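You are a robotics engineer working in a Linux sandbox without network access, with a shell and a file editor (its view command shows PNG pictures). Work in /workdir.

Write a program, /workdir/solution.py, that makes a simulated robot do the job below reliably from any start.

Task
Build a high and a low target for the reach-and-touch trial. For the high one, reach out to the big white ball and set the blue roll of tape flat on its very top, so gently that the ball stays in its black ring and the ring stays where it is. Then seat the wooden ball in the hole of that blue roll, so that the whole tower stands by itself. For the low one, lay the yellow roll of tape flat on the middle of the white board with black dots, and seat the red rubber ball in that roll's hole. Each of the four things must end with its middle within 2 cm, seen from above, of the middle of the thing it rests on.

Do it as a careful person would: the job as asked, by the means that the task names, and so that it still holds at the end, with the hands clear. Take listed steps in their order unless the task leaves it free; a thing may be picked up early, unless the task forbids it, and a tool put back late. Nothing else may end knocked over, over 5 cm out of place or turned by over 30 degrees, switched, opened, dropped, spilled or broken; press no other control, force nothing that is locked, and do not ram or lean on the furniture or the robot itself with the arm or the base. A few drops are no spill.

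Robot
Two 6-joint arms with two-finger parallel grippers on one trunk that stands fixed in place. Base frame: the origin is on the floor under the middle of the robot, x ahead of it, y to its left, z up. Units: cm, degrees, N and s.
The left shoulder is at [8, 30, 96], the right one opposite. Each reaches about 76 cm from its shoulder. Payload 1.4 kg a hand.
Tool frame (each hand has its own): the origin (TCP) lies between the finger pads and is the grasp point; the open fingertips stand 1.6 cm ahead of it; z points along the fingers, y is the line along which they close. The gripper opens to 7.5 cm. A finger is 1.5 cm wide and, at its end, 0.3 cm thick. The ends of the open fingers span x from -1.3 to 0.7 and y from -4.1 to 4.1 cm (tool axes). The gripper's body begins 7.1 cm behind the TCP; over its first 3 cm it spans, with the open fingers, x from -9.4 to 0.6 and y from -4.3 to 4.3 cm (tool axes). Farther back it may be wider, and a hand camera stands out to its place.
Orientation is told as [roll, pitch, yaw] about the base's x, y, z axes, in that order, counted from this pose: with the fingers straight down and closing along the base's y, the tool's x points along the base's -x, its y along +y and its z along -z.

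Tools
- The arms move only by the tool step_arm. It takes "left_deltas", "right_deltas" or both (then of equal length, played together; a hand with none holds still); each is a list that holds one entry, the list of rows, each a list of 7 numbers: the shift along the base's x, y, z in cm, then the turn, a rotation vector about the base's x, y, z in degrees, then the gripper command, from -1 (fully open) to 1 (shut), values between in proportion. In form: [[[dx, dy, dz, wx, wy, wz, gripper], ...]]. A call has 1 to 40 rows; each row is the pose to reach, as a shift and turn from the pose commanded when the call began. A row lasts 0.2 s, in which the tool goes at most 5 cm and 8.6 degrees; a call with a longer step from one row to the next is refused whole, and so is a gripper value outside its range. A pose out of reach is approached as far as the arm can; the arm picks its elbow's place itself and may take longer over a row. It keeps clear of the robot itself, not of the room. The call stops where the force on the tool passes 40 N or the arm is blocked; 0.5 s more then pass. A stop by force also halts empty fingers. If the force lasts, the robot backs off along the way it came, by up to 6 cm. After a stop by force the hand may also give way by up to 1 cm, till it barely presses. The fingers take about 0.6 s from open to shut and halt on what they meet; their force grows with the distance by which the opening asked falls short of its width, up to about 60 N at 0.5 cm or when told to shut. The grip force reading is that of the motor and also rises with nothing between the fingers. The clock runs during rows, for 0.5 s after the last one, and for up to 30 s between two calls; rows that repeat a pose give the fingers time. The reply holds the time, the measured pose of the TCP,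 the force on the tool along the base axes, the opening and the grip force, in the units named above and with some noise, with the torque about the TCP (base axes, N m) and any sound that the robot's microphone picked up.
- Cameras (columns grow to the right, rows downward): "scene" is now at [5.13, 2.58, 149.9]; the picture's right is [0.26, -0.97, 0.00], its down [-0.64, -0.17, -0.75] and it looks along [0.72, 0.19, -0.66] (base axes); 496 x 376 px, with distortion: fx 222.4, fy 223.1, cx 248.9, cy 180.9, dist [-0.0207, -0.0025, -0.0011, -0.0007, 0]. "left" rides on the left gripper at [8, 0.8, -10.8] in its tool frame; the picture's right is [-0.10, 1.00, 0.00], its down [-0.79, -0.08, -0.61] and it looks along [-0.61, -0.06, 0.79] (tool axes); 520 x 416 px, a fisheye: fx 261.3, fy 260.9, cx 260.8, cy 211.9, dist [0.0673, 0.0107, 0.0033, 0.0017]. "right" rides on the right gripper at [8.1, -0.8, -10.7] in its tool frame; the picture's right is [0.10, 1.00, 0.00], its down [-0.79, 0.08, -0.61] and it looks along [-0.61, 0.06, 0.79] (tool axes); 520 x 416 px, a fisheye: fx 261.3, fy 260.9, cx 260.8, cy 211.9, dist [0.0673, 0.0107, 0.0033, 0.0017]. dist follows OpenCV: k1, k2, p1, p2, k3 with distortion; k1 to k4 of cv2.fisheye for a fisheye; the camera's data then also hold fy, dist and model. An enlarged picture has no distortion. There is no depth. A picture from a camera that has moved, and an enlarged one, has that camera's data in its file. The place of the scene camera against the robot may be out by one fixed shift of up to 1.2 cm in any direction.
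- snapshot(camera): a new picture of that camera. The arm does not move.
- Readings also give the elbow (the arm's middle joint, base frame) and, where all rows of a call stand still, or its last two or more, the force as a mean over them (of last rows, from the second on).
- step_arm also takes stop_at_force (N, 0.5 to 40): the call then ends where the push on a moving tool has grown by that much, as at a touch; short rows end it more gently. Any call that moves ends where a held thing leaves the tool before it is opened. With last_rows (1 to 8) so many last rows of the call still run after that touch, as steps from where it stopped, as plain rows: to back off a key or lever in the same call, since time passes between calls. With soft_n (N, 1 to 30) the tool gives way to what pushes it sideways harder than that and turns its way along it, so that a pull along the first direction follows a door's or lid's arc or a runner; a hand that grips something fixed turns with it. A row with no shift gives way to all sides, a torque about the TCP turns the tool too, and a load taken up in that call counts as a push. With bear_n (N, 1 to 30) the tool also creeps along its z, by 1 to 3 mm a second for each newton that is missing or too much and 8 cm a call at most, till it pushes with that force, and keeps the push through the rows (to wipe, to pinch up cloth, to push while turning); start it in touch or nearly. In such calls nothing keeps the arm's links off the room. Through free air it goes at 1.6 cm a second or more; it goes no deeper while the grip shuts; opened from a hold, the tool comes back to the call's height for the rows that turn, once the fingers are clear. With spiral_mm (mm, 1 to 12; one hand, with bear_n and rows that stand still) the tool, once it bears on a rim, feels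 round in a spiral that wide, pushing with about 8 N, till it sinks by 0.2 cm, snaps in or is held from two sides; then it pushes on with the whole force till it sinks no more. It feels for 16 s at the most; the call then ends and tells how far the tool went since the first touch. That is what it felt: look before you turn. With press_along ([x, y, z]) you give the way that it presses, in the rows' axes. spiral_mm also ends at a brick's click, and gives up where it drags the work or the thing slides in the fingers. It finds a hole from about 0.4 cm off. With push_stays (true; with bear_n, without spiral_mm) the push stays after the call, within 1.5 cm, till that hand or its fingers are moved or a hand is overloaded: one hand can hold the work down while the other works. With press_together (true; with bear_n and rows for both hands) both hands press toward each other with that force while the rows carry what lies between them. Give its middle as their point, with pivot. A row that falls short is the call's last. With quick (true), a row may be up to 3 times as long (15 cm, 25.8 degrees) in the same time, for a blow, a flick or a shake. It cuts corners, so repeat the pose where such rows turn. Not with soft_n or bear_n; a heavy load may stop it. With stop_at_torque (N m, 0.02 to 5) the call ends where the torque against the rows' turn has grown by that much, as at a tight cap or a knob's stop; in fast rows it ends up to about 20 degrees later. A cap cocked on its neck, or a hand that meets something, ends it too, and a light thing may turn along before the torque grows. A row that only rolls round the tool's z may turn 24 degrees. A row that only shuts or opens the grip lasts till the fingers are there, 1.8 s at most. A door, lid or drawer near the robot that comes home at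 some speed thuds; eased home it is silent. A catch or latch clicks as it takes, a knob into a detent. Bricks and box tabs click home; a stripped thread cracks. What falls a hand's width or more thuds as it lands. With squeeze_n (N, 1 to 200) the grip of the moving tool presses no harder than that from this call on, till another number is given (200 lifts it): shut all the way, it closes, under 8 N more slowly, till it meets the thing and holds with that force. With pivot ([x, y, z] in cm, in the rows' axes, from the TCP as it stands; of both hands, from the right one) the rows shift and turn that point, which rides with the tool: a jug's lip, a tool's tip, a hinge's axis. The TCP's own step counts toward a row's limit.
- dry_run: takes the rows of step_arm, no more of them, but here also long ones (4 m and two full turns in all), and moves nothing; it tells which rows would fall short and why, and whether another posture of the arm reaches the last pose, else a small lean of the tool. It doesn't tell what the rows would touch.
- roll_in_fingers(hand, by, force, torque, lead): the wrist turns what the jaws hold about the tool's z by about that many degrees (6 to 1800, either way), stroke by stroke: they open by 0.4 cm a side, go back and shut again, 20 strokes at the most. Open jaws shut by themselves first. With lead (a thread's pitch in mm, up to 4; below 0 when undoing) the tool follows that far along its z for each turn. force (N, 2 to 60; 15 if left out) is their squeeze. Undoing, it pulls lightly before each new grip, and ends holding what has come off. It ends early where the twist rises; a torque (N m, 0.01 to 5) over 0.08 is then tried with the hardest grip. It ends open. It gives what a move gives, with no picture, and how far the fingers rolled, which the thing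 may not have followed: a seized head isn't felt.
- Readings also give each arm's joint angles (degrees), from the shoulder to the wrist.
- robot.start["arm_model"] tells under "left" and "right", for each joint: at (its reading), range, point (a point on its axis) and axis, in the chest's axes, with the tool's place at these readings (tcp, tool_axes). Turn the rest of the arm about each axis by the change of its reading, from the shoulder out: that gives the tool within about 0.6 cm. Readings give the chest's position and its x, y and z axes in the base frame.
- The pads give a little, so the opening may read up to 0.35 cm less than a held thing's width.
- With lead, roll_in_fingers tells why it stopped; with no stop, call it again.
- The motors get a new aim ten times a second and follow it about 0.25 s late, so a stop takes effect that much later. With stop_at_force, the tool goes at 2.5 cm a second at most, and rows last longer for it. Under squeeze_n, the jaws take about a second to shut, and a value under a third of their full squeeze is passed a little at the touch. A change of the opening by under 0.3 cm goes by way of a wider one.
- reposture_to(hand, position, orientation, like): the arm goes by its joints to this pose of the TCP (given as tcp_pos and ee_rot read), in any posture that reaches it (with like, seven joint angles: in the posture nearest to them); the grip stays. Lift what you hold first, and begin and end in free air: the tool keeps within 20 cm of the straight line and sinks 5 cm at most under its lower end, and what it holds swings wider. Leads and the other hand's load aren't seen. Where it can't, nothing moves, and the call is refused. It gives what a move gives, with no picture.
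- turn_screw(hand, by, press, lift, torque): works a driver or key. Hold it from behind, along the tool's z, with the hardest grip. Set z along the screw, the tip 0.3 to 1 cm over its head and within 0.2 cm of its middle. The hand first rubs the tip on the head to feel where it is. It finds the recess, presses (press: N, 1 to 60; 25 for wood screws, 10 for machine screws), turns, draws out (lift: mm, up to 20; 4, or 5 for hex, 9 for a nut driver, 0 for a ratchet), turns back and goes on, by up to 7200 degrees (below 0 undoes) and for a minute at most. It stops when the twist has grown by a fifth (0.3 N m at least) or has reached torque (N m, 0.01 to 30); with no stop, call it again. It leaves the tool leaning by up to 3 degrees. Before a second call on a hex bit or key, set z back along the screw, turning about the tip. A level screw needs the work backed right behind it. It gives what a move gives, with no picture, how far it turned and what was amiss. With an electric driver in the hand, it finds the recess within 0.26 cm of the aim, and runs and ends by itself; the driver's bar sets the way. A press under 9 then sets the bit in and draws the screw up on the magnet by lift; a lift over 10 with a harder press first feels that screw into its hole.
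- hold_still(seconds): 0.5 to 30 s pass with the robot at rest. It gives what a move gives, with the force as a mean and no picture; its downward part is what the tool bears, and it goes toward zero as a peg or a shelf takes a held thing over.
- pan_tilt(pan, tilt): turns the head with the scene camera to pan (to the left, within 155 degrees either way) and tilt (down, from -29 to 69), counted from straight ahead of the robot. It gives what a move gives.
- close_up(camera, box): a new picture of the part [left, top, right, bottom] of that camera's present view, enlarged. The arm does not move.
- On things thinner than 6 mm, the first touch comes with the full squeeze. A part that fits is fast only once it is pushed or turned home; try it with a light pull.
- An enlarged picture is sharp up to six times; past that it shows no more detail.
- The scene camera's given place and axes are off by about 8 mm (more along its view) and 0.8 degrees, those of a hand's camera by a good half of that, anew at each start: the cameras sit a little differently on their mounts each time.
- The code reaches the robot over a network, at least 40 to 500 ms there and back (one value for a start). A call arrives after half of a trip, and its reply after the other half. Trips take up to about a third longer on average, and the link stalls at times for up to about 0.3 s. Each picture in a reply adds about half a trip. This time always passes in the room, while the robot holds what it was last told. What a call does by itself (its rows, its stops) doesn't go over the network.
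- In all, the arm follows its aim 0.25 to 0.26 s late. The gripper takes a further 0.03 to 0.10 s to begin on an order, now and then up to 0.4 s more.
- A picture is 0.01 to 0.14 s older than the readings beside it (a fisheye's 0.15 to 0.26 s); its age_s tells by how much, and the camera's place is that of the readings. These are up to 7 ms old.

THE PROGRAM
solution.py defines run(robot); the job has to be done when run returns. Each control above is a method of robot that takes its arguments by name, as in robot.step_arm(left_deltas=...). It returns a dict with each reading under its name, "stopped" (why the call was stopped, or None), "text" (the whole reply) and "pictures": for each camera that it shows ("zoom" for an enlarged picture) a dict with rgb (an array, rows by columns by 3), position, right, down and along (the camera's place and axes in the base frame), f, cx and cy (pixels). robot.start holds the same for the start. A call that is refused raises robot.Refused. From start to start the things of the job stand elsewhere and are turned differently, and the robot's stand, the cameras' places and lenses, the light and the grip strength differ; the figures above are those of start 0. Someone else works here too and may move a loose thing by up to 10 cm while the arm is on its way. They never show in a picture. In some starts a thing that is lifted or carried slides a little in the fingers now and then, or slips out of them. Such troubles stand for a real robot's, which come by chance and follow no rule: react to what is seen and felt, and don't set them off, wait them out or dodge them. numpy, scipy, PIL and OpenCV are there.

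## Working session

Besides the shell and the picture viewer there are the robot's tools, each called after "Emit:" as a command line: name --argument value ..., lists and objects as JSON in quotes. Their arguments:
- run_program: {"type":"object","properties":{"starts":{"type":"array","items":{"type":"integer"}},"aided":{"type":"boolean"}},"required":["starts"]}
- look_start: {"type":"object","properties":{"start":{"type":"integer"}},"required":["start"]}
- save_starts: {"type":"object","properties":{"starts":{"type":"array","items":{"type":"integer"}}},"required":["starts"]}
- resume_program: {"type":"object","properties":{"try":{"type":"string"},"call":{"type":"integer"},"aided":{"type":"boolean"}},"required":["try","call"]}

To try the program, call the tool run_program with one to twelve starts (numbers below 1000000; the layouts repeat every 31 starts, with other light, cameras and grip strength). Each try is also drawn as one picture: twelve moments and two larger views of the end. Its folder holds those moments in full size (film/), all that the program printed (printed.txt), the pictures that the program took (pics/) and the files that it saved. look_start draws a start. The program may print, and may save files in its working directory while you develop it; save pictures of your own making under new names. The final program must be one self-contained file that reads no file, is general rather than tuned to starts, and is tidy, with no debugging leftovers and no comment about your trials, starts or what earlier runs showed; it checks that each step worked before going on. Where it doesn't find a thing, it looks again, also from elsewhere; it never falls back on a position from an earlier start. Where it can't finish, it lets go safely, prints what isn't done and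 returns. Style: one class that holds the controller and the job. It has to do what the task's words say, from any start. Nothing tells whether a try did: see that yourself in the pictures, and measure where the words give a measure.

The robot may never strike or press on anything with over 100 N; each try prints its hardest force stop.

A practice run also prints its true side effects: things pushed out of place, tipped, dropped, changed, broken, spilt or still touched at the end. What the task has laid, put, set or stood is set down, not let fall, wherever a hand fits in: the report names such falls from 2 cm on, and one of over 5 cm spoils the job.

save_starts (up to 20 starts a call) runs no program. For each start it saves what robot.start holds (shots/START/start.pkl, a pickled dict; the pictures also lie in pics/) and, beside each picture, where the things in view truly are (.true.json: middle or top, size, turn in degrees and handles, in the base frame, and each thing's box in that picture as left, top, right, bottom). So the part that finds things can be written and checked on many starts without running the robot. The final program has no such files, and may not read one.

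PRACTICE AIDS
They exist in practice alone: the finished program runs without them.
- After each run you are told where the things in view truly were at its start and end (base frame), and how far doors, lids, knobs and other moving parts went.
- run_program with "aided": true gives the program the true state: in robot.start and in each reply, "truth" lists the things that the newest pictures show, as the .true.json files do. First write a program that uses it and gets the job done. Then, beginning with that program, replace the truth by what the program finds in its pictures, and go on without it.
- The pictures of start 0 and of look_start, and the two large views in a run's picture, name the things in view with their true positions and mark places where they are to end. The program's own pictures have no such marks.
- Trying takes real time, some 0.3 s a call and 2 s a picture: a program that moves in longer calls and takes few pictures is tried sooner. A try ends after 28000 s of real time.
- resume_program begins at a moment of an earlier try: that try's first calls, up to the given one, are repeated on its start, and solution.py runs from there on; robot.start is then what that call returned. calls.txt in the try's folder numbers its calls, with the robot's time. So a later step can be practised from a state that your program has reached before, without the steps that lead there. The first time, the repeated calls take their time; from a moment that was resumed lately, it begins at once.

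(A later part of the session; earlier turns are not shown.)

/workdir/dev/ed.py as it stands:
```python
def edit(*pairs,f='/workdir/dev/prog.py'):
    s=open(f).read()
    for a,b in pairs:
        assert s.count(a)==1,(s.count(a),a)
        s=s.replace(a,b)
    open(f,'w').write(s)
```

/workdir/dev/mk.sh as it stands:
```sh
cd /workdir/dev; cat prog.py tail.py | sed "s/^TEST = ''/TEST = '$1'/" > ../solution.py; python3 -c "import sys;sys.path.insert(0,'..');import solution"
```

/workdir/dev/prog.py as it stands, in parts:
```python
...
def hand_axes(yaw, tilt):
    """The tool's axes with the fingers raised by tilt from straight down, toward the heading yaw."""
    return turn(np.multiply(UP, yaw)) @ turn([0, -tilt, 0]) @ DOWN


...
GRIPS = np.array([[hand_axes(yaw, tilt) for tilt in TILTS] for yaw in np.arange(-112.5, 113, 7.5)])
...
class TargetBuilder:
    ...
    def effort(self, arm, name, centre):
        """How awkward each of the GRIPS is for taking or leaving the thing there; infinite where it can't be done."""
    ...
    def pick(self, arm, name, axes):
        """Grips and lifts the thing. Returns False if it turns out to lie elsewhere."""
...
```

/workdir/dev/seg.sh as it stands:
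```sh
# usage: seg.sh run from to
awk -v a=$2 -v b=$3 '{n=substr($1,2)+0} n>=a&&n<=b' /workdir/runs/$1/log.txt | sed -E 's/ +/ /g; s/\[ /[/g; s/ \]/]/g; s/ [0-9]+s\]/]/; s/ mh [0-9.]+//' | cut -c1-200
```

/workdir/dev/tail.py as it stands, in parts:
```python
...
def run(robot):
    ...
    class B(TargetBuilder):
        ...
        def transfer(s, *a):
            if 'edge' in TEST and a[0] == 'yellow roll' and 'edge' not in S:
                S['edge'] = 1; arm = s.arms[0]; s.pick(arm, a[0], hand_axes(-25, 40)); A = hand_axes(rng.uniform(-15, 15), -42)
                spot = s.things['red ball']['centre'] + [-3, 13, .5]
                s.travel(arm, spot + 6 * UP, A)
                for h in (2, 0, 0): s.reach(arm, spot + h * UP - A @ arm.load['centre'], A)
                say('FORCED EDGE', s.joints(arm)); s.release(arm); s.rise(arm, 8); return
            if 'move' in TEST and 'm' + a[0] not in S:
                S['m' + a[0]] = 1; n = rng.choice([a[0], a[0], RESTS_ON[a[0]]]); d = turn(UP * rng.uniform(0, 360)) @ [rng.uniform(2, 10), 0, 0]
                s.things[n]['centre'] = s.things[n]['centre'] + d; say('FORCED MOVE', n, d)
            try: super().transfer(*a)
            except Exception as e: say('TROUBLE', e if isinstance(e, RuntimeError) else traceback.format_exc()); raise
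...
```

Emit:
run_program --starts '[156,157,158,159]' --aided true

```text
start 156: the program ran to its end; ended at 456 s after 253 calls; force stops 0; side effects: none; picture: runs/019_start156/film.png
truly, at the start (base frame, cm): insulating tape middle [50.3, -16.1, 85.9], turned -152.0 degrees; white ball middle [71.0, -22.0, 90.2], turned -90.0 degrees; wooden ball middle [45.0, -7.0, 87.5], turned -90.0 degrees; insulating tape middle [51.0, 20.1, 85.9], turned 68.0 degrees; dot calibration board middle [54.0, 3.0, 85.3], turned -90.0 degrees; red ball middle [42.0, 20.0, 88.0], turned -90.0 degrees; speed dial middle [62.8, 22.0, 91.0], turned to -50.0 degrees (shut -50.0, open 50.0); touch probe middle [46.0, 53.9, 86.0], turned -90.0 degrees; touch meter switch middle [63.3, 7.8, 91.0], turned to 25.0 degrees (shut -25.0, open 25.0); rubber ball ring middle [71.0, -22.0, 85.7], turned -90.0 degrees; zero button middle [62.9, -1.5, 90.9], slid to -0.0 (shut 0.0, open 0.4); turntable platter middle [77.5, 28.2, 90.6], turned to 0.0 degrees (shut 0.0, open 360.0); reset button middle [73.0, 48.5, 89.9], slid to -0.0 (shut 0.0, open 0.4); roll timer switch middle [72.3, 55.5, 90.0], turned to -25.0 degrees (shut -25.0, open 25.0)
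truly, at the end (base frame, cm): insulating tape middle [70.9, -21.8, 95.9], turned -165.0 degrees; white ball middle [71.0, -22.0, 90.2], turned -90.0 degrees; wooden ball middle [70.8, -21.8, 98.6], turned -106.0 degrees; insulating tape middle [46.1, 4.9, 86.5], turned 35.0 degrees; dot calibration board middle [46.2, 4.7, 85.3], turned -92.0 degrees; red ball middle [46.1, 4.9, 89.9], turned -77.0 degrees; touch probe middle [46.0, 53.9, 86.0], turned -90.0 degrees; speed dial middle [62.8, 22.0, 91.0], turned to -50.0 degrees (shut -50.0, open 50.0); reset button middle [73.0, 48.5, 89.9], slid to -0.0 (shut 0.0, open 0.4)
truly, parts that move: speed dial turns from -50 (shut) to 50 (open) degrees: -50 at the start, -50 to -50 on the way, -50 at the end; touch meter switch turns from -25 (shut) to 25 (open) degrees: 25 at the start, 25 to 25 on the way, 25 at the end; zero button slides from 0 (shut) to 4 (open) mm: -0 at the start, -0 to -0 on the way, -0 at the end; turntable platter turns from 0 (shut) to 360 (open) degrees: 0 at the start, 0 to 0 on the way, 0 at the end; reset button slides from 0 (shut) to 4 (open) mm: -0 at the start, -0 to -0 on the way, -0 at the end; roll timer switch turns from -25 (shut) to 25 (open) degrees: -25 at the start, -25 to -25 on the way, -25 at the end; turntable switch turns from -25 (shut) to 25 (open) degrees: -25 at the start, -25 to -25 on the way, -25 at the end; touch meter cup slides from -1 (shut) to 6 (open) mm: 0 at the start, 0 to 0 on the way, 0 at the end
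Trouble: forced drop.
Trouble: forced drop.
Trouble: forced drop.
Trouble: forced drop.

start 157: the program ran to its end; ended at 575 s after 300 calls; force stops 0; side effects: none; picture: runs/019_start157/film.png
truly, at the start (base frame, cm): insulating tape middle [60.2, -12.4, 85.9], turned -74.0 degrees; white ball middle [71.0, -22.0, 90.2], turned -90.0 degrees; wooden ball middle [45.0, -7.0, 87.5], turned -90.0 degrees; insulating tape middle [42.6, 11.3, 85.9], turned -18.0 degrees; dot calibration board middle [54.0, 3.0, 85.3], turned -90.0 degrees; red ball middle [42.0, 20.0, 88.0], turned -90.0 degrees; turntable switch middle [62.2, 37.0, 90.5], turned to -25.0 degrees (shut -25.0, open 25.0); speed dial middle [62.8, 22.0, 91.0], turned to -50.0 degrees (shut -50.0, open 50.0); touch probe middle [46.0, 53.9, 86.0], turned -90.0 degrees; touch meter switch middle [63.3, 7.8, 91.0], turned to 25.0 degrees (shut -25.0, open 25.0); rubber ball ring middle [71.0, -22.0, 85.7], turned -90.0 degrees; zero button middle [62.9, -1.5, 90.9], slid to -0.0 (shut 0.0, open 0.4); turntable platter middle [77.5, 28.2, 90.6], turned to 0.0 degrees (shut 0.0, open 360.0); reset button middle [73.0, 48.5, 89.9], slid to -0.0 (shut 0.0, open 0.4); roll timer switch middle [72.3, 55.5, 90.0], turned to -25.0 degrees (shut -25.0, open 25.0)
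truly, at the end (base frame, cm): insulating tape middle [70.8, -21.9, 95.9], turned -91.0 degrees; white ball middle [71.0, -22.0, 90.2], turned -90.0 degrees; wooden ball middle [70.7, -21.8, 98.6], turned -107.0 degrees; insulating tape middle [52.0, 8.5, 86.5], turned -8.0 degrees; dot calibration board middle [52.2, 8.4, 85.3], turned -90.0 degrees; red ball middle [52.0, 8.5, 89.9], turned -99.0 degrees; touch probe middle [46.0, 53.9, 86.0], turned -90.0 degrees; turntable switch middle [62.2, 37.0, 90.5], turned to -25.0 degrees (shut -25.0, open 25.0); speed dial middle [62.8, 22.0, 91.0], turned to -50.0 degrees (shut -50.0, open 50.0); reset button middle [73.0, 48.5, 89.9], slid to -0.0 (shut 0.0, open 0.4); roll timer switch middle [72.3, 55.5, 90.0], turned to -25.0 degrees (shut -25.0, open 25.0)
truly, parts that move: turntable switch turns from -25 (shut) to 25 (open) degrees: -25 at the start, -25 to -25 on the way, -25 at the end; speed dial turns from -50 (shut) to 50 (open) degrees: -50 at the start, -50 to -50 on the way, -50 at the end; touch meter switch turns from -25 (shut) to 25 (open) degrees: 25 at the start, 25 to 25 on the way, 25 at the end; zero button slides from 0 (shut) to 4 (open) mm: -0 at the start, -0 to -0 on the way, -0 at the end; turntable platter turns from 0 (shut) to 360 (open) degrees: 0 at the start, 0 to 0 on the way, 0 at the end; reset button slides from 0 (shut) to 4 (open) mm: -0 at the start, -0 to -0 on the way, -0 at the end; roll timer switch turns from -25 (shut) to 25 (open) degrees: -25 at the start, -25 to -25 on the way, -25 at the end; touch meter cup slides from -1 (shut) to 6 (open) mm: 0 at the start, 0 to 0 on the way, 0 at the end
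Trouble: forced drop.
Trouble: forced drop.
Trouble: forced drop.
Trouble: forced drop.

start 158: the program ran to its end; ended at 433 s after 258 calls; force stops 0; side effects: none; picture: runs/019_start158/film.png
truly, at the start (base frame, cm): insulating tape middle [57.9, -15.9, 85.9], turned 53.0 degrees; white ball middle [71.0, -17.0, 90.2], turned -90.0 degrees; wooden ball middle [45.0, -2.0, 87.5], turned -90.0 degrees; insulating tape middle [56.1, 25.3, 85.9], turned 173.0 degrees; dot calibration board middle [54.0, 8.0, 85.3], turned -90.0 degrees; red ball middle [42.0, 25.0, 88.0], turned -90.0 degrees; speed dial middle [62.8, 27.0, 91.0], turned to -50.0 degrees (shut -50.0, open 50.0); turntable switch middle [62.2, 42.0, 90.5], turned to -25.0 degrees (shut -25.0, open 25.0); rubber ball ring middle [71.0, -17.0, 85.7], turned -90.0 degrees; touch probe middle [46.0, 58.9, 86.0], turned -90.0 degrees; touch meter switch middle [63.3, 12.8, 91.0], turned to 25.0 degrees (shut -25.0, open 25.0); zero button middle [62.9, 3.5, 90.9], slid to -0.0 (shut 0.0, open 0.4)
truly, at the end (base frame, cm): insulating tape middle [70.9, -16.9, 95.9], turned 28.0 degrees; white ball middle [71.0, -17.0, 90.2], turned -90.0 degrees; wooden ball middle [70.9, -16.9, 98.6], turned -105.0 degrees; insulating tape middle [53.9, 7.9, 86.5], turned 173.0 degrees; dot calibration board middle [54.0, 8.0, 85.3], turned -90.0 degrees; red ball middle [53.9, 7.9, 89.9], turned -113.0 degrees; touch probe middle [46.0, 58.9, 86.0], turned -90.0 degrees; speed dial middle [62.8, 27.0, 91.0], turned to -50.0 degrees (shut -50.0, open 50.0); reset button middle [73.0, 53.5, 89.9], slid to -0.0 (shut 0.0, open 0.4); touch meter switch middle [63.3, 12.8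, 91.0], turned to 25.0 degrees (shut -25.0, open 25.0)
truly, parts that move: speed dial turns from -50 (shut) to 50 (open) degrees: -50 at the start, -50 to -50 on the way, -50 at the end; turntable switch turns from -25 (shut) to 25 (open) degrees: -25 at the start, -25 to -25 on the way, -25 at the end; touch meter switch turns from -25 (shut) to 25 (open) degrees: 25 at the start, 25 to 25 on the way, 25 at the end; zero button slides from 0 (shut) to 4 (open) mm: -0 at the start, -0 to -0 on the way, -0 at the end; reset button slides from 0 (shut) to 4 (open) mm: -0 at the start, -0 to -0 on the way, -0 at the end; roll timer switch turns from -25 (shut) to 25 (open) degrees: -25 at the start, -25 to -25 on the way, -25 at the end; touch meter cup slides from -1 (shut) to 6 (open) mm: 0 at the start, 0 to 0 on the way, 0 at the end; turntable platter turns from 0 (shut) to 360 (open) degrees: 0 at the start, 0 to 0 on the way, 0 at the end
Trouble: forced drop.
Trouble: forced drop.
Trouble: forced drop.
Trouble: forced drop.

start 159: the program ran to its end; ended at 504 s after 256 calls; force stops 0; side effects: none; picture: runs/019_start159/film.png
truly, at the start (base frame, cm): insulating tape middle [64.4, -25.8, 85.9], turned -133.0 degrees; white ball middle [76.0, -27.0, 90.2], turned -90.0 degrees; wooden ball middle [50.0, -12.0, 87.5], turned -90.0 degrees; insulating tape middle [57.5, 15.1, 85.9], turned 99.0 degrees; dot calibration board middle [59.0, -2.0, 85.3], turned -90.0 degrees; red ball middle [47.0, 15.0, 88.0], turned -90.0 degrees; touch probe middle [51.0, 48.9, 86.0], turned -90.0 degrees; turntable switch middle [67.2, 32.0, 90.5], turned to -25.0 degrees (shut -25.0, open 25.0); speed dial middle [67.8, 17.0, 91.0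], turned to -50.0 degrees (shut -50.0, open 50.0); rubber ball ring middle [76.0, -27.0, 85.7], turned -90.0 degrees; zero button middle [67.9, -6.5, 90.9], slid to -0.0 (shut 0.0, open 0.4); touch meter switch middle [68.3, 2.8, 91.0], turned to 25.0 degrees (shut -25.0, open 25.0); reset button middle [78.0, 43.5, 89.9], slid to -0.0 (shut 0.0, open 0.4); roll timer switch middle [77.3, 50.5, 90.0], turned to -25.0 degrees (shut -25.0, open 25.0); turntable platter middle [82.5, 23.2, 90.6], turned to 0.0 degrees (shut 0.0, open 360.0)
truly, at the end (base frame, cm): insulating tape middle [76.0, -26.9, 95.9], turned -140.0 degrees; white ball middle [76.0, -27.0, 90.2], turned -90.0 degrees; wooden ball middle [76.0, -26.9, 98.6], turned -103.0 degrees; insulating tape middle [58.9, -2.0, 86.5], turned 101.0 degrees; dot calibration board middle [59.0, -2.0, 85.3], turned -90.0 degrees; red ball middle [58.9, -2.0, 89.9], turned -112.0 degrees; touch probe middle [51.0, 48.9, 86.0], turned -90.0 degrees; turntable switch middle [67.2, 32.0, 90.5], turned to -25.0 degrees (shut -25.0, open 25.0)
truly, parts that move: turntable switch turns from -25 (shut) to 25 (open) degrees: -25 at the start, -25 to -25 on the way, -25 at the end; speed dial turns from -50 (shut) to 50 (open) degrees: -50 at the start, -50 to -50 on the way, -50 at the end; zero button slides from 0 (shut) to 4 (open) mm: -0 at the start, -0 to -0 on the way, -0 at the end; touch meter switch turns from -25 (shut) to 25 (open) degrees: 25 at the start, 25 to 25 on the way, 25 at the end; reset button slides from 0 (shut) to 4 (open) mm: -0 at the start, -0 to -0 on the way, -0 at the end; roll timer switch turns from -25 (shut) to 25 (open) degrees: -25 at the start, -25 to -25 on the way, -25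 at the end; turntable platter turns from 0 (shut) to 360 (open) degrees: 0 at the start, 0 to 0 on the way, 0 at the end; touch meter cup slides from -1 (shut) to 6 (open) mm: 0 at the start, 0 to 0 on the way, 0 at the end
Trouble: forced drop.
Trouble: forced drop.
Trouble: forced drop.
Trouble: forced drop.
```

```bash
cd /workdir && for s in 156 157; do grep -B1 -A2 "TRUE board" runs/019_start$s/log.txt | sed -E 's/ +/ /g' | cut -c1-150; echo; done; sh dev/mk.sh edge && grep -n "^TEST" solution.py
```

```text
[85 155s] wo[ 0.02 0.02 -0.01]1.00 re[-0.02 0.15 0.03]1.00 bl[ 0.36 -0.09 -0.01]0.90 ye[-0.05 -0.14 0.11]0.59 bo[-0.09 -0.03 0. ]1.00
[86 159s] TRUE board [46.2 4.7 85.6] moved [-7.8 1.7 0. ]
[86 159s] reach [45.33 -6.37 86.73] err [0.01 0.01 0.1 ] [-0.05 -0.17 -0.02] calls 1
[87 159s] look right tcp [45.29 -6.28 86.82] skew [ 1.26 -3.28 3.59] shift [ 0.03 1.33 -0.46] mh 0.99 w 7.49 

[128 243s] wo[ 0.05 0.02 -0.04]0.86 re[-0.01 0.12 0.04]0.84 bl[-0.04 -0.05 0.01]0.74 ye[ 0.02 0.11 -0.03]0.89 bo[-0.02 -0.04 -0.01]1.00
[129 248s] TRUE board [52.2 8.4 85.6] moved [-1.8 5.4 0. ]
[129 248s] reach [44.06 -7.74 88.62] err [ 0.01 -0.04 -0.13] [-0.13 0.17 -0.28] calls 1
[130 248s] look right tcp [44.04 -7.72 88.44] skew [-0.77 -0.39 -1.47] shift [-0.95 -0.79 0.92] mh 0.96 w 7.49 

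1159:TEST = 'edge'
```

Emit:
run_program --starts '[160,161,162]' --aided true

```text
start 160: the program ran to its end; ended at 326 s after 171 calls; force stops 0; side effects: none; picture: runs/020_start160/film.png
truly, at the start (base frame, cm): insulating tape middle [42.4, -10.1, 85.9], turned 131.0 degrees; white ball middle [66.0, -17.0, 90.2], turned -90.0 degrees; wooden ball middle [40.0, -2.0, 87.5], turned -90.0 degrees; insulating tape middle [48.2, 25.2, 85.9], turned -117.0 degrees; dot calibration board middle [49.0, 8.0, 85.3], turned -90.0 degrees; red ball middle [37.0, 25.0, 88.0], turned -90.0 degrees; speed dial middle [57.8, 27.0, 91.0], turned to -50.0 degrees (shut -50.0, open 50.0); turntable switch middle [57.2, 42.0, 90.5], turned to -25.0 degrees (shut -25.0, open 25.0); rubber ball ring middle [66.0, -17.0, 85.7], turned -90.0 degrees; touch meter switch middle [58.3, 12.8, 91.0], turned to 25.0 degrees (shut -25.0, open 25.0); touch probe middle [41.0, 58.9, 86.0], turned -90.0 degrees; zero button middle [57.9, 3.5, 90.9], slid to -0.0 (shut 0.0, open 0.4); turntable platter middle [72.5, 33.2, 90.6], turned to 0.0 degrees (shut 0.0, open 360.0); reset button middle [68.0, 53.5, 89.9], slid to -0.0 (shut 0.0, open 0.4)
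truly, at the end (base frame, cm): insulating tape middle [65.9, -17.2, 95.9], turned 101.0 degrees; white ball middle [66.0, -17.0, 90.2], turned -90.0 degrees; wooden ball middle [65.9, -17.3, 98.6], turned -118.0 degrees; insulating tape middle [48.9, 8.1, 86.5], turned -142.0 degrees; dot calibration board middle [49.0, 8.0, 85.3], turned -90.0 degrees; red ball middle [48.9, 8.1, 89.9], turned -104.0 degrees; turntable switch middle [57.2, 42.0, 90.5], turned to -25.0 degrees (shut -25.0, open 25.0); touch probe middle [41.0, 58.9, 86.0], turned -90.0 degrees; speed dial middle [57.8, 27.0, 91.0], turned to -50.0 degrees (shut -50.0, open 50.0); reset button middle [68.0, 53.5, 89.9], slid to -0.0 (shut 0.0, open 0.4); touch meter switch middle [58.3, 12.8, 91.0], turned to 25.0 degrees (shut -25.0, open 25.0); turntable platter middle [72.5, 33.2, 90.6], turned to 0.0 degrees (shut 0.0, open 360.0)
truly, parts that move: speed dial turns from -50 (shut) to 50 (open) degrees: -50 at the start, -50 to -50 on the way, -50 at the end; turntable switch turns from -25 (shut) to 25 (open) degrees: -25 at the start, -25 to -25 on the way, -25 at the end; touch meter switch turns from -25 (shut) to 25 (open) degrees: 25 at the start, 25 to 25 on the way, 25 at the end; zero button slides from 0 (shut) to 4 (open) mm: -0 at the start, -0 to -0 on the way, -0 at the end; turntable platter turns from 0 (shut) to 360 (open) degrees: 0 at the start, 0 to 0 on the way, 0 at the end; reset button slides from 0 (shut) to 4 (open) mm: -0 at the start, -0 to -0 on the way, -0 at the end; roll timer switch turns from -25 (shut) to 25 (open) degrees: -25 at the start, -25 to -25 on the way, -25 at the end; touch meter cup slides from -1 (shut) to 6 (open) mm: 0 at the start, 0 to 0 on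 the way, 0 at the end

start 161: the program ran to its end; ended at 333 s after 175 calls; force stops 0; side effects: none; picture: runs/020_start161/film.png
truly, at the start (base frame, cm): insulating tape middle [50.2, -14.9, 85.9], turned 143.0 degrees; white ball middle [66.0, -22.0, 90.2], turned -90.0 degrees; wooden ball middle [40.0, -7.0, 87.5], turned -90.0 degrees; insulating tape middle [34.8, 11.4, 85.9], turned 164.0 degrees; dot calibration board middle [49.0, 3.0, 85.3], turned -90.0 degrees; red ball middle [37.0, 20.0, 88.0], turned -90.0 degrees; turntable switch middle [57.2, 37.0, 90.5], turned to -25.0 degrees (shut -25.0, open 25.0); speed dial middle [57.8, 22.0, 91.0], turned to -50.0 degrees (shut -50.0, open 50.0); rubber ball ring middle [66.0, -22.0, 85.7], turned -90.0 degrees; touch probe middle [41.0, 53.9, 86.0], turned -90.0 degrees; touch meter switch middle [58.3, 7.8, 91.0], turned to 25.0 degrees (shut -25.0, open 25.0); turntable platter middle [72.5, 28.2, 90.6], turned to 0.0 degrees (shut 0.0, open 360.0); reset button middle [68.0, 48.5, 89.9], slid to -0.0 (shut 0.0, open 0.4); zero button middle [57.9, -1.5, 90.9], slid to -0.0 (shut 0.0, open 0.4); roll timer switch middle [67.3, 55.5, 90.0], turned to -25.0 degrees (shut -25.0, open 25.0); touch meter cup middle [71.0, 3.0, 92.0], slid to 0.0 (shut -0.1, open 0.6)
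truly, at the end (base frame, cm): insulating tape middle [65.8, -22.1, 95.9], turned 112.0 degrees; white ball middle [66.0, -22.0, 90.2], turned -90.0 degrees; wooden ball middle [65.6, -22.1, 98.6], turned -117.0 degrees; insulating tape middle [49.0, 2.9, 86.5], turned 175.0 degrees; dot calibration board middle [49.0, 3.0, 85.3], turned -90.0 degrees; red ball middle [49.0, 2.9, 89.9], turned -105.0 degrees; touch probe middle [41.0, 53.9, 86.0], turned -90.0 degrees; speed dial middle [57.8, 22.0, 91.0], turned to -50.0 degrees (shut -50.0, open 50.0); reset button middle [68.0, 48.5, 89.9], slid to -0.0 (shut 0.0, open 0.4); turntable platter middle [72.5, 28.2, 90.6], turned to 0.0 degrees (shut 0.0, open 360.0); rubber ball ring middle [66.0, -22.0, 85.7], turned -90.0 degrees; touch meter switch middle [58.3, 7.8, 91.0], turned to 25.0 degrees (shut -25.0, open 25.0); blue ball middle [60.2, 77.5, 88.2], turned -90.0 degrees
truly, parts that move: turntable switch turns from -25 (shut) to 25 (open) degrees: -25 at the start, -25 to -25 on the way, -25 at the end; speed dial turns from -50 (shut) to 50 (open) degrees: -50 at the start, -50 to -50 on the way, -50 at the end; touch meter switch turns from -25 (shut) to 25 (open) degrees: 25 at the start, 25 to 25 on the way, 25 at the end; turntable platter turns from 0 (shut) to 360 (open) degrees: 0 at the start, 0 to 0 on the way, 0 at the end; reset button slides from 0 (shut) to 4 (open) mm: -0 at the start, -0 to -0 on the way, -0 at the end; zero button slides from 0 (shut) to 4 (open) mm: -0 at the start, -0 to -0 on the way, -0 at the end; roll timer switch turns from -25 (shut) to 25 (open) degrees: -25 at the start, -25 to -25 on the way, -25 at the end; touch meter cup slides from -1 (shut) to 6 (open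) mm: 0 at the start, 0 to 0 on the way, 0 at the end

start 162: the program ran to its end; ended at 419 s after 206 calls; force stops 0; side effects: none; picture: runs/020_start162/film.png
truly, at the start (base frame, cm): insulating tape middle [63.5, -12.2, 85.9], turned 10.0 degrees; white ball middle [71.0, -22.0, 90.2], turned -90.0 degrees; wooden ball middle [45.0, -7.0, 87.5], turned -90.0 degrees; insulating tape middle [54.3, 15.9, 85.9], turned -22.0 degrees; dot calibration board middle [54.0, 3.0, 85.3], turned -90.0 degrees; red ball middle [42.0, 20.0, 88.0], turned -90.0 degrees; turntable switch middle [62.2, 37.0, 90.5], turned to -25.0 degrees (shut -25.0, open 25.0); speed dial middle [62.8, 22.0, 91.0], turned to -50.0 degrees (shut -50.0, open 50.0); touch probe middle [46.0, 53.9, 86.0], turned -90.0 degrees; rubber ball ring middle [71.0, -22.0, 85.7], turned -90.0 degrees; touch meter switch middle [63.3, 7.8, 91.0], turned to 25.0 degrees (shut -25.0, open 25.0); zero button middle [62.9, -1.5, 90.9], slid to -0.0 (shut 0.0, open 0.4); turntable platter middle [77.5, 28.2, 90.6], turned to 0.0 degrees (shut 0.0, open 360.0); reset button middle [73.0, 48.5, 89.9], slid to -0.0 (shut 0.0, open 0.4); roll timer switch middle [72.3, 55.5, 90.0], turned to -25.0 degrees (shut -25.0, open 25.0)
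truly, at the end (base frame, cm): insulating tape middle [71.1, -22.1, 95.9], turned -4.0 degrees; white ball middle [71.0, -22.0, 90.2], turned -90.0 degrees; wooden ball middle [71.1, -22.1, 98.6], turned -109.0 degrees; insulating tape middle [53.7, -5.4, 86.5], turned -74.0 degrees; dot calibration board middle [53.8, -5.4, 85.3], turned -90.0 degrees; red ball middle [53.7, -5.4, 89.9], turned -112.0 degrees; touch probe middle [46.0, 53.9, 86.0], turned -90.0 degrees; speed dial middle [62.8, 22.0, 91.0], turned to -50.0 degrees (shut -50.0, open 50.0); reset button middle [73.0, 48.5, 89.9], slid to -0.0 (shut 0.0, open 0.4); rubber ball ring middle [71.0, -22.0, 85.7], turned -90.0 degrees
truly, parts that move: turntable switch turns from -25 (shut) to 25 (open) degrees: -25 at the start, -25 to -25 on the way, -25 at the end; speed dial turns from -50 (shut) to 50 (open) degrees: -50 at the start, -50 to -50 on the way, -50 at the end; touch meter switch turns from -25 (shut) to 25 (open) degrees: 25 at the start, 25 to 25 on the way, 25 at the end; zero button slides from 0 (shut) to 4 (open) mm: -0 at the start, -0 to -0 on the way, -0 at the end; turntable platter turns from 0 (shut) to 360 (open) degrees: 0 at the start, 0 to 0 on the way, 0 at the end; reset button slides from 0 (shut) to 4 (open) mm: -0 at the start, -0 to -0 on the way, -0 at the end; roll timer switch turns from -25 (shut) to 25 (open) degrees: -25 at the start, -25 to -25 on the way, -25 at the end; touch meter cup slides from -1 (shut) to 6 (open) mm: 0 at the start, 0 to 0 on the way, 0 at the end
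Trouble: the left hand does not get to its aim.
```

```bash
cd /workdir && for s in 160 161 162; do echo == $s; awk '/FORCED EDGE/{f=1} f' runs/020_start$s/log.txt | grep "FORCED\|ROUTE\|HOME\|TRUE yellow\|   yellow roll\|TROUBLE\|TRUE board" | head -22 | sed -E 's/ +/ /g' | cut -c1-140; done
```

```text
== 160
[98 208s] FORCED EDGE [14.59 54.87 41.5 85.47 2.92 1.74]
[99 210s] TRUE yellow roll [42.3 40.3 85.9] moved [0. 0.1 0. ]
[110 220s] yellow roll [42.83 39.5 85.49] ax [-0. -0.] hit 0.98 ('err', array([ 0.35, -0. , 0.05])) 
[118 226s] yellow roll [42.83 39.51 85.49] ax [-0. -0.] hit 1.00 ('err', array([0.35, 0.01, 0.05])) 
[118 226s] ROUTE yellow roll left yaw 22 tilt 30 spot None cpu 0.1
[118 226s] HOME None -> yellow roll yaw 22 tilt 30 [42.37 39.32 86.54] q [ 14.26 9.72 107.93 17.84 5.7 10.71] room 2.3
[124 239s] HOMED True [0.05 0.03 0.01]
[125 242s] TRUE yellow roll [42.3 40.3 86. ] moved [0. 0. 0.1]
[126 246s] TRUE yellow roll [41. 39.9 91.9] moved [-1.3 -0.4 5.9]
[127 246s] HOME yellow roll -> board yaw -30 tilt 30 [48.7 7.5 87.09] q [-26.54 29.3 79.93 25.74 -0.61 0.74] room 3.8
[128 254s] TRUE yellow roll [47.9 9.6 92.2] moved [ 6.9 -30.3 0.3]
[130 258s] TRUE yellow roll [48.6 8.3 89.5] moved [ 0.7 -1.3 -2.7]
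[132 261s] TRUE yellow roll [48.7 8.1 87.7] moved [ 0.1 -0.2 -1.8]
[134 263s] TRUE yellow roll [49. 8. 86.6] moved [ 0.3 -0.1 -1.1]
[135 263s] HOMED True [-0.08 0.09 -0.09]
[136 266s] TRUE yellow roll [49. 8. 86.5] moved [ 0. 0. -0.1]
[145 277s] yellow roll [49.16 7.19 86.09] ax [-0.01 -0. ] hit 0.97 ('err', array([-0.04, -0.03, 0.05])) ('seat off', array([-0.04, -0.03, 0.
[145 277s] ROUTE red ball left yaw -15 tilt 30 spot None cpu 0.1
[145 277s] HOME None -> red ball yaw -15 tilt 30 [37.14 24.35 87.75] q [ -8.77 -5.16 120.67 19.16 -2.76 -1.2 ] room 7.3
[151 289s] HOMED True [-0.04 -0.1 -0.15]
[154 295s] HOME red ball -> yellow roll yaw -30 tilt 30 [48.99 7.27 90.01] q [-26.88 28.56 74.25 31.87 -0.83 1.74] room 4.6
[162 311s] HOMED True [ 0.02 0.07 -0.23]
== 161
[101 209s] FORCED EDGE [ 8.47 50.86 51.98 85.79 -6.17 1.14]
[102 211s] TRUE yellow roll [39.3 32.7 85.9] moved [-0.1 0.2 -0.1]
[113 221s] yellow roll [41. 32.51 85.72] ax [-0. -0.] hit 0.98 ('err', array([-0.07, -0.05, 0.05])) 
[121 227s] yellow roll [41. 32.51 85.72] ax [-0. -0.] hit 1.00 ('err', array([-0.07, -0.06, 0.05])) 
[121 227s] ROUTE yellow roll left yaw 7 tilt 30 spot None cpu 0.1
[121 227s] HOME None -> yellow roll yaw 7 tilt 30 [40.5 32.45 86.77] q [ 3.07 -2.13 119.98 15.84 -0.06 -0.16] room 4.0
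[127 240s] HOMED True [0.11 0.11 0.09]
[128 244s] TRUE yellow roll [39.3 32.6 86. ] moved [ 0. -0.1 0.1]
[129 248s] TRUE yellow roll [38.1 32.6 91.8] moved [-1.2 0. 5.8]
[130 248s] HOME yellow roll -> board yaw -30 tilt 30 [50.24 3.2 87.28] q [-31.71 34.14 72.41 27.09 -0.74 -2.95] room 4.0
[131 257s] TRUE yellow roll [48.5 4.7 95.7] moved [ 10.4 -27.9 3.9]
[132 259s] TRUE yellow roll [48.3 4.6 92.3] moved [-0.2 -0.1 -3.4]
[134 262s] TRUE yellow roll [48.6 3.6 89.3] moved [ 0.3 -1. -3. ]
[136 265s] TRUE yellow roll [48.8 3.1 88. ] moved [ 0.2 -0.5 -1.3]
[138 268s] TRUE yellow roll [48.9 3. 86.8] moved [ 0.1 -0.1 -1.2]
[139 268s] HOMED True [ 0.09 0.05 -0.2 ]
[140 270s] TRUE yellow roll [48.9 2.8 86.5] moved [ 0. -0.2 -0.3]
[149 282s] yellow roll [50.66 2.74 86.32] ax [-0.01 -0. ] hit 0.97 ('err', array([-0.03, 0.05, 0.05])) ('seat off', array([-0.12, -0.15, 0. 
[149 282s] ROUTE red ball left yaw -15 tilt 30 spot None cpu 0.1
[149 282s] HOME None -> red ball yaw -15 tilt 30 [38.45 19.86 87.98] q [-19.76 -3.82 119.28 17.89 0.3 -0.01] room 7.3
[155 295s] HOMED True [ 0.18 -0.05 -0.09]
[158 302s] HOME red ball -> yellow roll yaw -30 tilt 30 [50.29 2.97 90.18] q [-32.38 33.47 66.73 33.29 -1.14 -2.23] room 5.1
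== 162
```

```bash
cd /workdir && grep -n "HOME None -> yellow" runs/020_start162/log.txt | head -1 | cut -c1-200; awk '/HOME None -> yellow/{f=1} f' runs/020_start162/log.txt | grep "reach\|TRUE\|STRAY" | head -12 | sed -E 's/ +/ /g' | cut -c1-170; cd dev && python3 - <<'E'
from ed import edit
edit(("s.pick(arm, a[0], hand_axes(-25, 40)); A = hand_axes(rng.uniform(-15, 15), -42)","s.pick(arm, a[0], hand_axes(-40, 62)); A = hand_axes(rng.uniform(-40, 40), -28)"),("+ [-3, 13, .5]","+ [1, 13, .25]"),f='tail.py')
E
sh mk.sh edge
```

```text
171:[126 249s] HOME None -> yellow roll yaw -25 tilt 40 [53.03 16.8  87.98] q [-15.3   28.83  86.74   9.86  -6.28  -8.06] room -2.2
[129 262s] reach [52.49 16.98 90.82] err [ 0.08 -0.04 -0.16] [0.09 0.07 0.07] calls 1
[131 266s] reach [53.03 16.81 88.03] err [0.02 0.15 0.9 ] [ 0.41 -0.43 0.23] calls 1
[133 269s] TRUE yellow roll [54.3 16. 85.9] moved [0. 0.1 0. ]
[133 269s] TRUE red ball [42. 20.4 88. ] moved [0. 0.4 0. ]
[133 269s] reach [53.03 16.8 87.99] err [0.09 0.69 0.62] [ 1.34 -0.44 -0.06] calls 1
[135 272s] TRUE yellow roll [54.4 16. 85.9] moved [0.1 0. 0. ]
[135 272s] reach [53.03 16.81 87.97] err [0.04 0.65 0.62] [ 1.32 -0.32 -0.22] calls 1
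[137 275s] TRUE yellow roll [54.4 16.1 85.9] moved [0. 0.1 0. ]
[137 275s] TRUE red ball [42. 20.5 88. ] moved [0. 0.1 0. ]
[137 275s] reach [53.03 16.78 87.97] err [-0.08 0.78 0.43] [ 1.9 -0.18 -0.34] calls 1
[139 278s] TRUE yellow roll [54.3 16. 85.9] moved [-0.1 -0.1 0. ]
[139 278s] TRUE red ball [41.6 20. 88. ] moved [-0.4 -0.5 0. ]
```

```bash
cd /workdir/dev && python3 - <<'E'
from ed import edit
edit(("s.pick(arm, a[0], hand_axes(-40, 62)); A = hand_axes(rng.uniform(-40, 40), -28)","s.pick(arm, a[0], GRIPS[s.effort(arm, a[0], s.things[a[0]]['centre'])[:, 12].argmin(), 12]); A = hand_axes(rng.uniform(-30, 30), -30)"),f='tail.py')
E
sh mk.sh edge
```

```text
(no output)
```

Emit:
run_program --starts '[160,148,149]' --aided true

```text
start 160: the program ran to its end; ended at 267 s after 158 calls; force stops 2, the hardest at 109 N; side effects: none; picture: runs/021_start160/film.png
truly, at the start (base frame, cm): insulating tape middle [42.4, -10.1, 85.9], turned 131.0 degrees; white ball middle [66.0, -17.0, 90.2], turned -90.0 degrees; wooden ball middle [40.0, -2.0, 87.5], turned -90.0 degrees; insulating tape middle [48.2, 25.2, 85.9], turned -117.0 degrees; dot calibration board middle [49.0, 8.0, 85.3], turned -90.0 degrees; red ball middle [37.0, 25.0, 88.0], turned -90.0 degrees; speed dial middle [57.8, 27.0, 91.0], turned to -50.0 degrees (shut -50.0, open 50.0); turntable switch middle [57.2, 42.0, 90.5], turned to -25.0 degrees (shut -25.0, open 25.0); rubber ball ring middle [66.0, -17.0, 85.7], turned -90.0 degrees; touch meter switch middle [58.3, 12.8, 91.0], turned to 25.0 degrees (shut -25.0, open 25.0); touch probe middle [41.0, 58.9, 86.0], turned -90.0 degrees; zero button middle [57.9, 3.5, 90.9], slid to -0.0 (shut 0.0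, open 0.4); turntable platter middle [72.5, 33.2, 90.6], turned to 0.0 degrees (shut 0.0, open 360.0); reset button middle [68.0, 53.5, 89.9], slid to -0.0 (shut 0.0, open 0.4)
truly, at the end (base frame, cm): insulating tape middle [65.9, -17.1, 95.9], turned 101.0 degrees; white ball middle [66.0, -17.0, 90.2], turned -90.0 degrees; wooden ball middle [65.8, -17.2, 98.6], turned -118.0 degrees; insulating tape middle [49.3, 7.9, 86.5], turned -125.0 degrees; dot calibration board middle [49.0, 8.0, 85.3], turned -90.0 degrees; red ball middle [49.3, 7.9, 89.9], turned -105.0 degrees; touch probe middle [41.0, 58.9, 86.0], turned -90.0 degrees; speed dial middle [57.8, 27.0, 91.0], turned to -50.0 degrees (shut -50.0, open 50.0); reset button middle [68.0, 53.5, 89.9], slid to -0.0 (shut 0.0, open 0.4); touch meter switch middle [58.3, 12.8, 91.0], turned to 25.0 degrees (shut -25.0, open 25.0); turntable platter middle [72.5, 33.2, 90.6], turned to 0.0 degrees (shut 0.0, open 360.0)
truly, parts that move: speed dial turns from -50 (shut) to 50 (open) degrees: -50 at the start, -50 to -50 on the way, -50 at the end; turntable switch turns from -25 (shut) to 25 (open) degrees: -25 at the start, -25 to -25 on the way, -25 at the end; touch meter switch turns from -25 (shut) to 25 (open) degrees: 25 at the start, 25 to 25 on the way, 25 at the end; zero button slides from 0 (shut) to 4 (open) mm: -0 at the start, -0 to -0 on the way, -0 at the end; turntable platter turns from 0 (shut) to 360 (open) degrees: 0 at the start, 0 to 0 on the way, 0 at the end; reset button slides from 0 (shut) to 4 (open) mm: -0 at the start, -0 to -0 on the way, -0 at the end; roll timer switch turns from -25 (shut) to 25 (open) degrees: -25 at the start, -25 to -25 on the way, -25 at the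 end; touch meter cup slides from -1 (shut) to 6 (open) mm: 0 at the start, 0 to 0 on the way, 0 at the end
Trouble: the left arm was stopped: stopped in row 22 (left hand): the force on the tool passed its limit at 40 N (the readings are from after the stop); the commanded pose is now the measured one.
Trouble: the left arm was stopped: stopped in row 3 (left hand): the force on the tool passed its limit at 109 N (the readings are from after the stop); the commanded pose is now the measured one.

start 148: the program ran to its end; ended at 317 s after 185 calls; force stops 2, the hardest at 40 N; side effects: none; picture: runs/021_start148/film.png
truly, at the start (base frame, cm): insulating tape middle [46.8, -18.5, 85.9], turned 92.0 degrees; white ball middle [66.0, -22.0, 90.2], turned -90.0 degrees; wooden ball middle [40.0, -7.0, 87.5], turned -90.0 degrees; insulating tape middle [50.0, 21.1, 85.9], turned -133.0 degrees; dot calibration board middle [49.0, 3.0, 85.3], turned -90.0 degrees; red ball middle [37.0, 20.0, 88.0], turned -90.0 degrees; speed dial middle [57.8, 22.0, 91.0], turned to -50.0 degrees (shut -50.0, open 50.0); rubber ball ring middle [66.0, -22.0, 85.7], turned -90.0 degrees; touch probe middle [41.0, 53.9, 86.0], turned -90.0 degrees; touch meter switch middle [58.3, 7.8, 91.0], turned to 25.0 degrees (shut -25.0, open 25.0); turntable platter middle [72.5, 28.2, 90.6], turned to 0.0 degrees (shut 0.0, open 360.0); reset button middle [68.0, 48.5, 89.9], slid to -0.0 (shut 0.0, open 0.4); zero button middle [57.9, -1.5, 90.9], slid to -0.0 (shut 0.0, open 0.4); roll timer switch middle [67.3, 55.5, 90.0], turned to -25.0 degrees (shut -25.0, open 25.0); touch meter cup middle [71.0, 3.0, 92.0], slid to 0.0 (shut -0.1, open 0.6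)
truly, at the end (base frame, cm): insulating tape middle [65.9, -22.1, 95.9], turned 84.0 degrees; white ball middle [66.0, -22.0, 90.2], turned -90.0 degrees; wooden ball middle [65.9, -22.1, 98.6], turned -110.0 degrees; insulating tape middle [48.7, 2.9, 86.5], turned -141.0 degrees; dot calibration board middle [48.8, 2.6, 85.3], turned -90.0 degrees; red ball middle [48.7, 2.9, 89.9], turned -104.0 degrees; touch probe middle [41.0, 53.9, 86.0], turned -90.0 degrees; speed dial middle [57.8, 22.0, 91.0], turned to -50.0 degrees (shut -50.0, open 50.0); reset button middle [68.0, 48.5, 89.9], slid to -0.0 (shut 0.0, open 0.4); turntable platter middle [72.5, 28.2, 90.6], turned to 0.0 degrees (shut 0.0, open 360.0); rubber ball ring middle [66.0, -22.0, 85.7], turned -90.0 degrees; touch meter switch middle [58.3, 7.8, 91.0], turned to 25.0 degrees (shut -25.0, open 25.0); blue ball middle [60.2, 77.5, 88.2], turned -90.0 degrees
truly, parts that move: speed dial turns from -50 (shut) to 50 (open) degrees: -50 at the start, -50 to -50 on the way, -50 at the end; touch meter switch turns from -25 (shut) to 25 (open) degrees: 25 at the start, 25 to 25 on the way, 25 at the end; turntable platter turns from 0 (shut) to 360 (open) degrees: 0 at the start, 0 to 0 on the way, 0 at the end; reset button slides from 0 (shut) to 4 (open) mm: -0 at the start, -0 to -0 on the way, -0 at the end; zero button slides from 0 (shut) to 4 (open) mm: -0 at the start, -0 to -0 on the way, -0 at the end; roll timer switch turns from -25 (shut) to 25 (open) degrees: -25 at the start, -25 to -25 on the way, -25 at the end; touch meter cup slides from -1 (shut) to 6 (open) mm: 0 at the start, 0 to 0 on the way, 0 at the end; turntable switch turns from -25 (shut) to 25 (open) degrees: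 -25 at the start, -25 to -25 on the way, -25 at the end
Trouble: the left arm was stopped: stopped in row 24 (left hand): the force on the tool passed its limit at 40 N (the readings are from after the stop); the commanded pose is now the measured one.
Trouble: the left arm was stopped: stopped in row 2 (left hand): the force on the tool passed its limit at 40 N (the readings are from after the stop); the commanded pose is now the measured one.

start 149: the program ran to its end; ended at 336 s after 204 calls; force stops 17, the hardest at 105 N; side effects: none; picture: runs/021_start149/film.png
truly, at the start (base frame, cm): insulating tape middle [52.6, -19.0, 85.9], turned -75.0 degrees; white ball middle [66.0, -22.0, 90.2], turned -90.0 degrees; wooden ball middle [40.0, -7.0, 87.5], turned -90.0 degrees; insulating tape middle [48.2, 20.6, 85.9], turned -175.0 degrees; dot calibration board middle [49.0, 3.0, 85.3], turned -90.0 degrees; red ball middle [37.0, 20.0, 88.0], turned -90.0 degrees; speed dial middle [57.8, 22.0, 91.0], turned to -50.0 degrees (shut -50.0, open 50.0); rubber ball ring middle [66.0, -22.0, 85.7], turned -90.0 degrees; touch meter switch middle [58.3, 7.8, 91.0], turned to 25.0 degrees (shut -25.0, open 25.0); touch probe middle [41.0, 53.9, 86.0], turned -90.0 degrees; turntable platter middle [72.5, 28.2, 90.6], turned to 0.0 degrees (shut 0.0, open 360.0); zero button middle [57.9, -1.5, 90.9], slid to -0.0 (shut 0.0, open 0.4); reset button middle [68.0, 48.5, 89.9], slid to -0.0 (shut 0.0, open 0.4); roll timer switch middle [67.3, 55.5, 90.0], turned to -25.0 degrees (shut -25.0, open 25.0); touch meter cup middle [71.0, 3.0, 92.0], slid to 0.0 (shut -0.1, open 0.6)
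truly, at the end (base frame, cm): insulating tape middle [65.8, -22.0, 95.9], turned -89.0 degrees; white ball middle [66.0, -22.0, 90.2], turned -90.0 degrees; wooden ball middle [65.7, -22.0, 98.6], turned -119.0 degrees; insulating tape middle [49.0, 2.9, 86.5], turned 177.0 degrees; dot calibration board middle [49.0, 3.0, 85.3], turned -90.0 degrees; red ball middle [49.0, 2.9, 89.9], turned -106.0 degrees; touch probe middle [41.0, 53.9, 86.0], turned -90.0 degrees; turntable switch middle [57.2, 37.0, 90.5], turned to -25.0 degrees (shut -25.0, open 25.0); speed dial middle [57.8, 22.0, 91.0], turned to -50.0 degrees (shut -50.0, open 50.0); reset button middle [68.0, 48.5, 89.9], slid to -0.0 (shut 0.0, open 0.4); roll timer switch middle [67.3, 55.5, 90.0], turned to -25.0 degrees (shut -25.0, open 25.0); rubber ball ring middle [66.0, -22.0, 85.7], turned -90.0 degrees; turntable platter middle [72.5, 28.2, 90.6], turned to 0.0 degrees (shut 0.0, open 360.0); touch meter switch middle [58.3, 7.8, 91.0], turned to 25.0 degrees (shut -25.0, open 25.0)
truly, parts that move: speed dial turns from -50 (shut) to 50 (open) degrees: -50 at the start, -50 to -50 on the way, -50 at the end; touch meter switch turns from -25 (shut) to 25 (open) degrees: 25 at the start, 25 to 25 on the way, 25 at the end; turntable platter turns from 0 (shut) to 360 (open) degrees: 0 at the start, 0 to 0 on the way, 0 at the end; zero button slides from 0 (shut) to 4 (open) mm: -0 at the start, -0 to -0 on the way, -0 at the end; reset button slides from 0 (shut) to 4 (open) mm: -0 at the start, -0 to -0 on the way, -0 at the end; roll timer switch turns from -25 (shut) to 25 (open) degrees: -25 at the start, -25 to -25 on the way, -25 at the end; touch meter cup slides from -1 (shut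) to 6 (open) mm: 0 at the start, 0 to 0 on the way, 0 at the end; turntable switch turns from -25 (shut) to 25 (open) degrees: -25 at the start, -25 to -25 on the way, -25 at the end
 4 (left hand): the force on the tool passed its limit at 43 N (the readings are from after the stop); the commanded pose is now the measured one.
Trouble: the left arm was stopped: stopped in row 4 (left hand): the force on the tool passed its limit at 45 N (the readings are from after the stop); the commanded pose is now the measured one.
Trouble: the left arm was stopped: stopped in row 4 (left hand): the force on the tool passed its limit at 44 N (the readings are from after the stop); the commanded pose is now the measured one.
Trouble: the left arm was stopped: stopped in row 4 (left hand): the force on the tool passed its limit at 45 N (the readings are from after the stop); the commanded pose is now the measured one.
Trouble: the left arm was stopped: stopped in row 4 (left hand): the force on the tool passed its limit at 48 N (the readings are from after the stop); the commanded pose is now the measured one.
Trouble: the left arm was stopped: stopped in row 3 (left hand): the force on the tool passed its limit at 48 N (the readings are from after the stop); the commanded pose is now the measured one.
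Trouble: the left arm was stopped: stopped in row 3 (left hand): the force on the tool passed its limit at 71 N (the readings are from after the stop); the commanded pose is now the measured one.
Trouble: the left arm was stopped: stopped in row 3 (left hand): the force on the tool passed its limit at 40 N (the readings are from after the stop); the commanded pose is now the measured one.
Trouble: the left arm was stopped: stopped in row 4 (left hand): the force on the tool passed its limit at 62 N (the readings are from after the stop); the commanded pose is now the measured one.
Trouble: the left arm was stopped: stopped in row 4 (left hand): the force on the tool passed its limit at 46 N (the readings are from after the stop); the commanded pose is now the measured one.
Trouble: the left arm was stopped: stopped in row 3 (left hand): the force on the tool passed its limit at 40 N (the readings are from after the stop); the commanded pose is now the measured one.
Trouble: the left arm was stopped: stopped in row 5 (left hand): the force on the tool passed its limit at 47 N (the readings are from after the stop); the commanded pose is now the measured one.
Trouble: the left arm was stopped: stopped in row 5 (left hand): the force on the tool passed its limit at 105 N (the readings are from after the stop); the commanded pose is now the measured one.
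```

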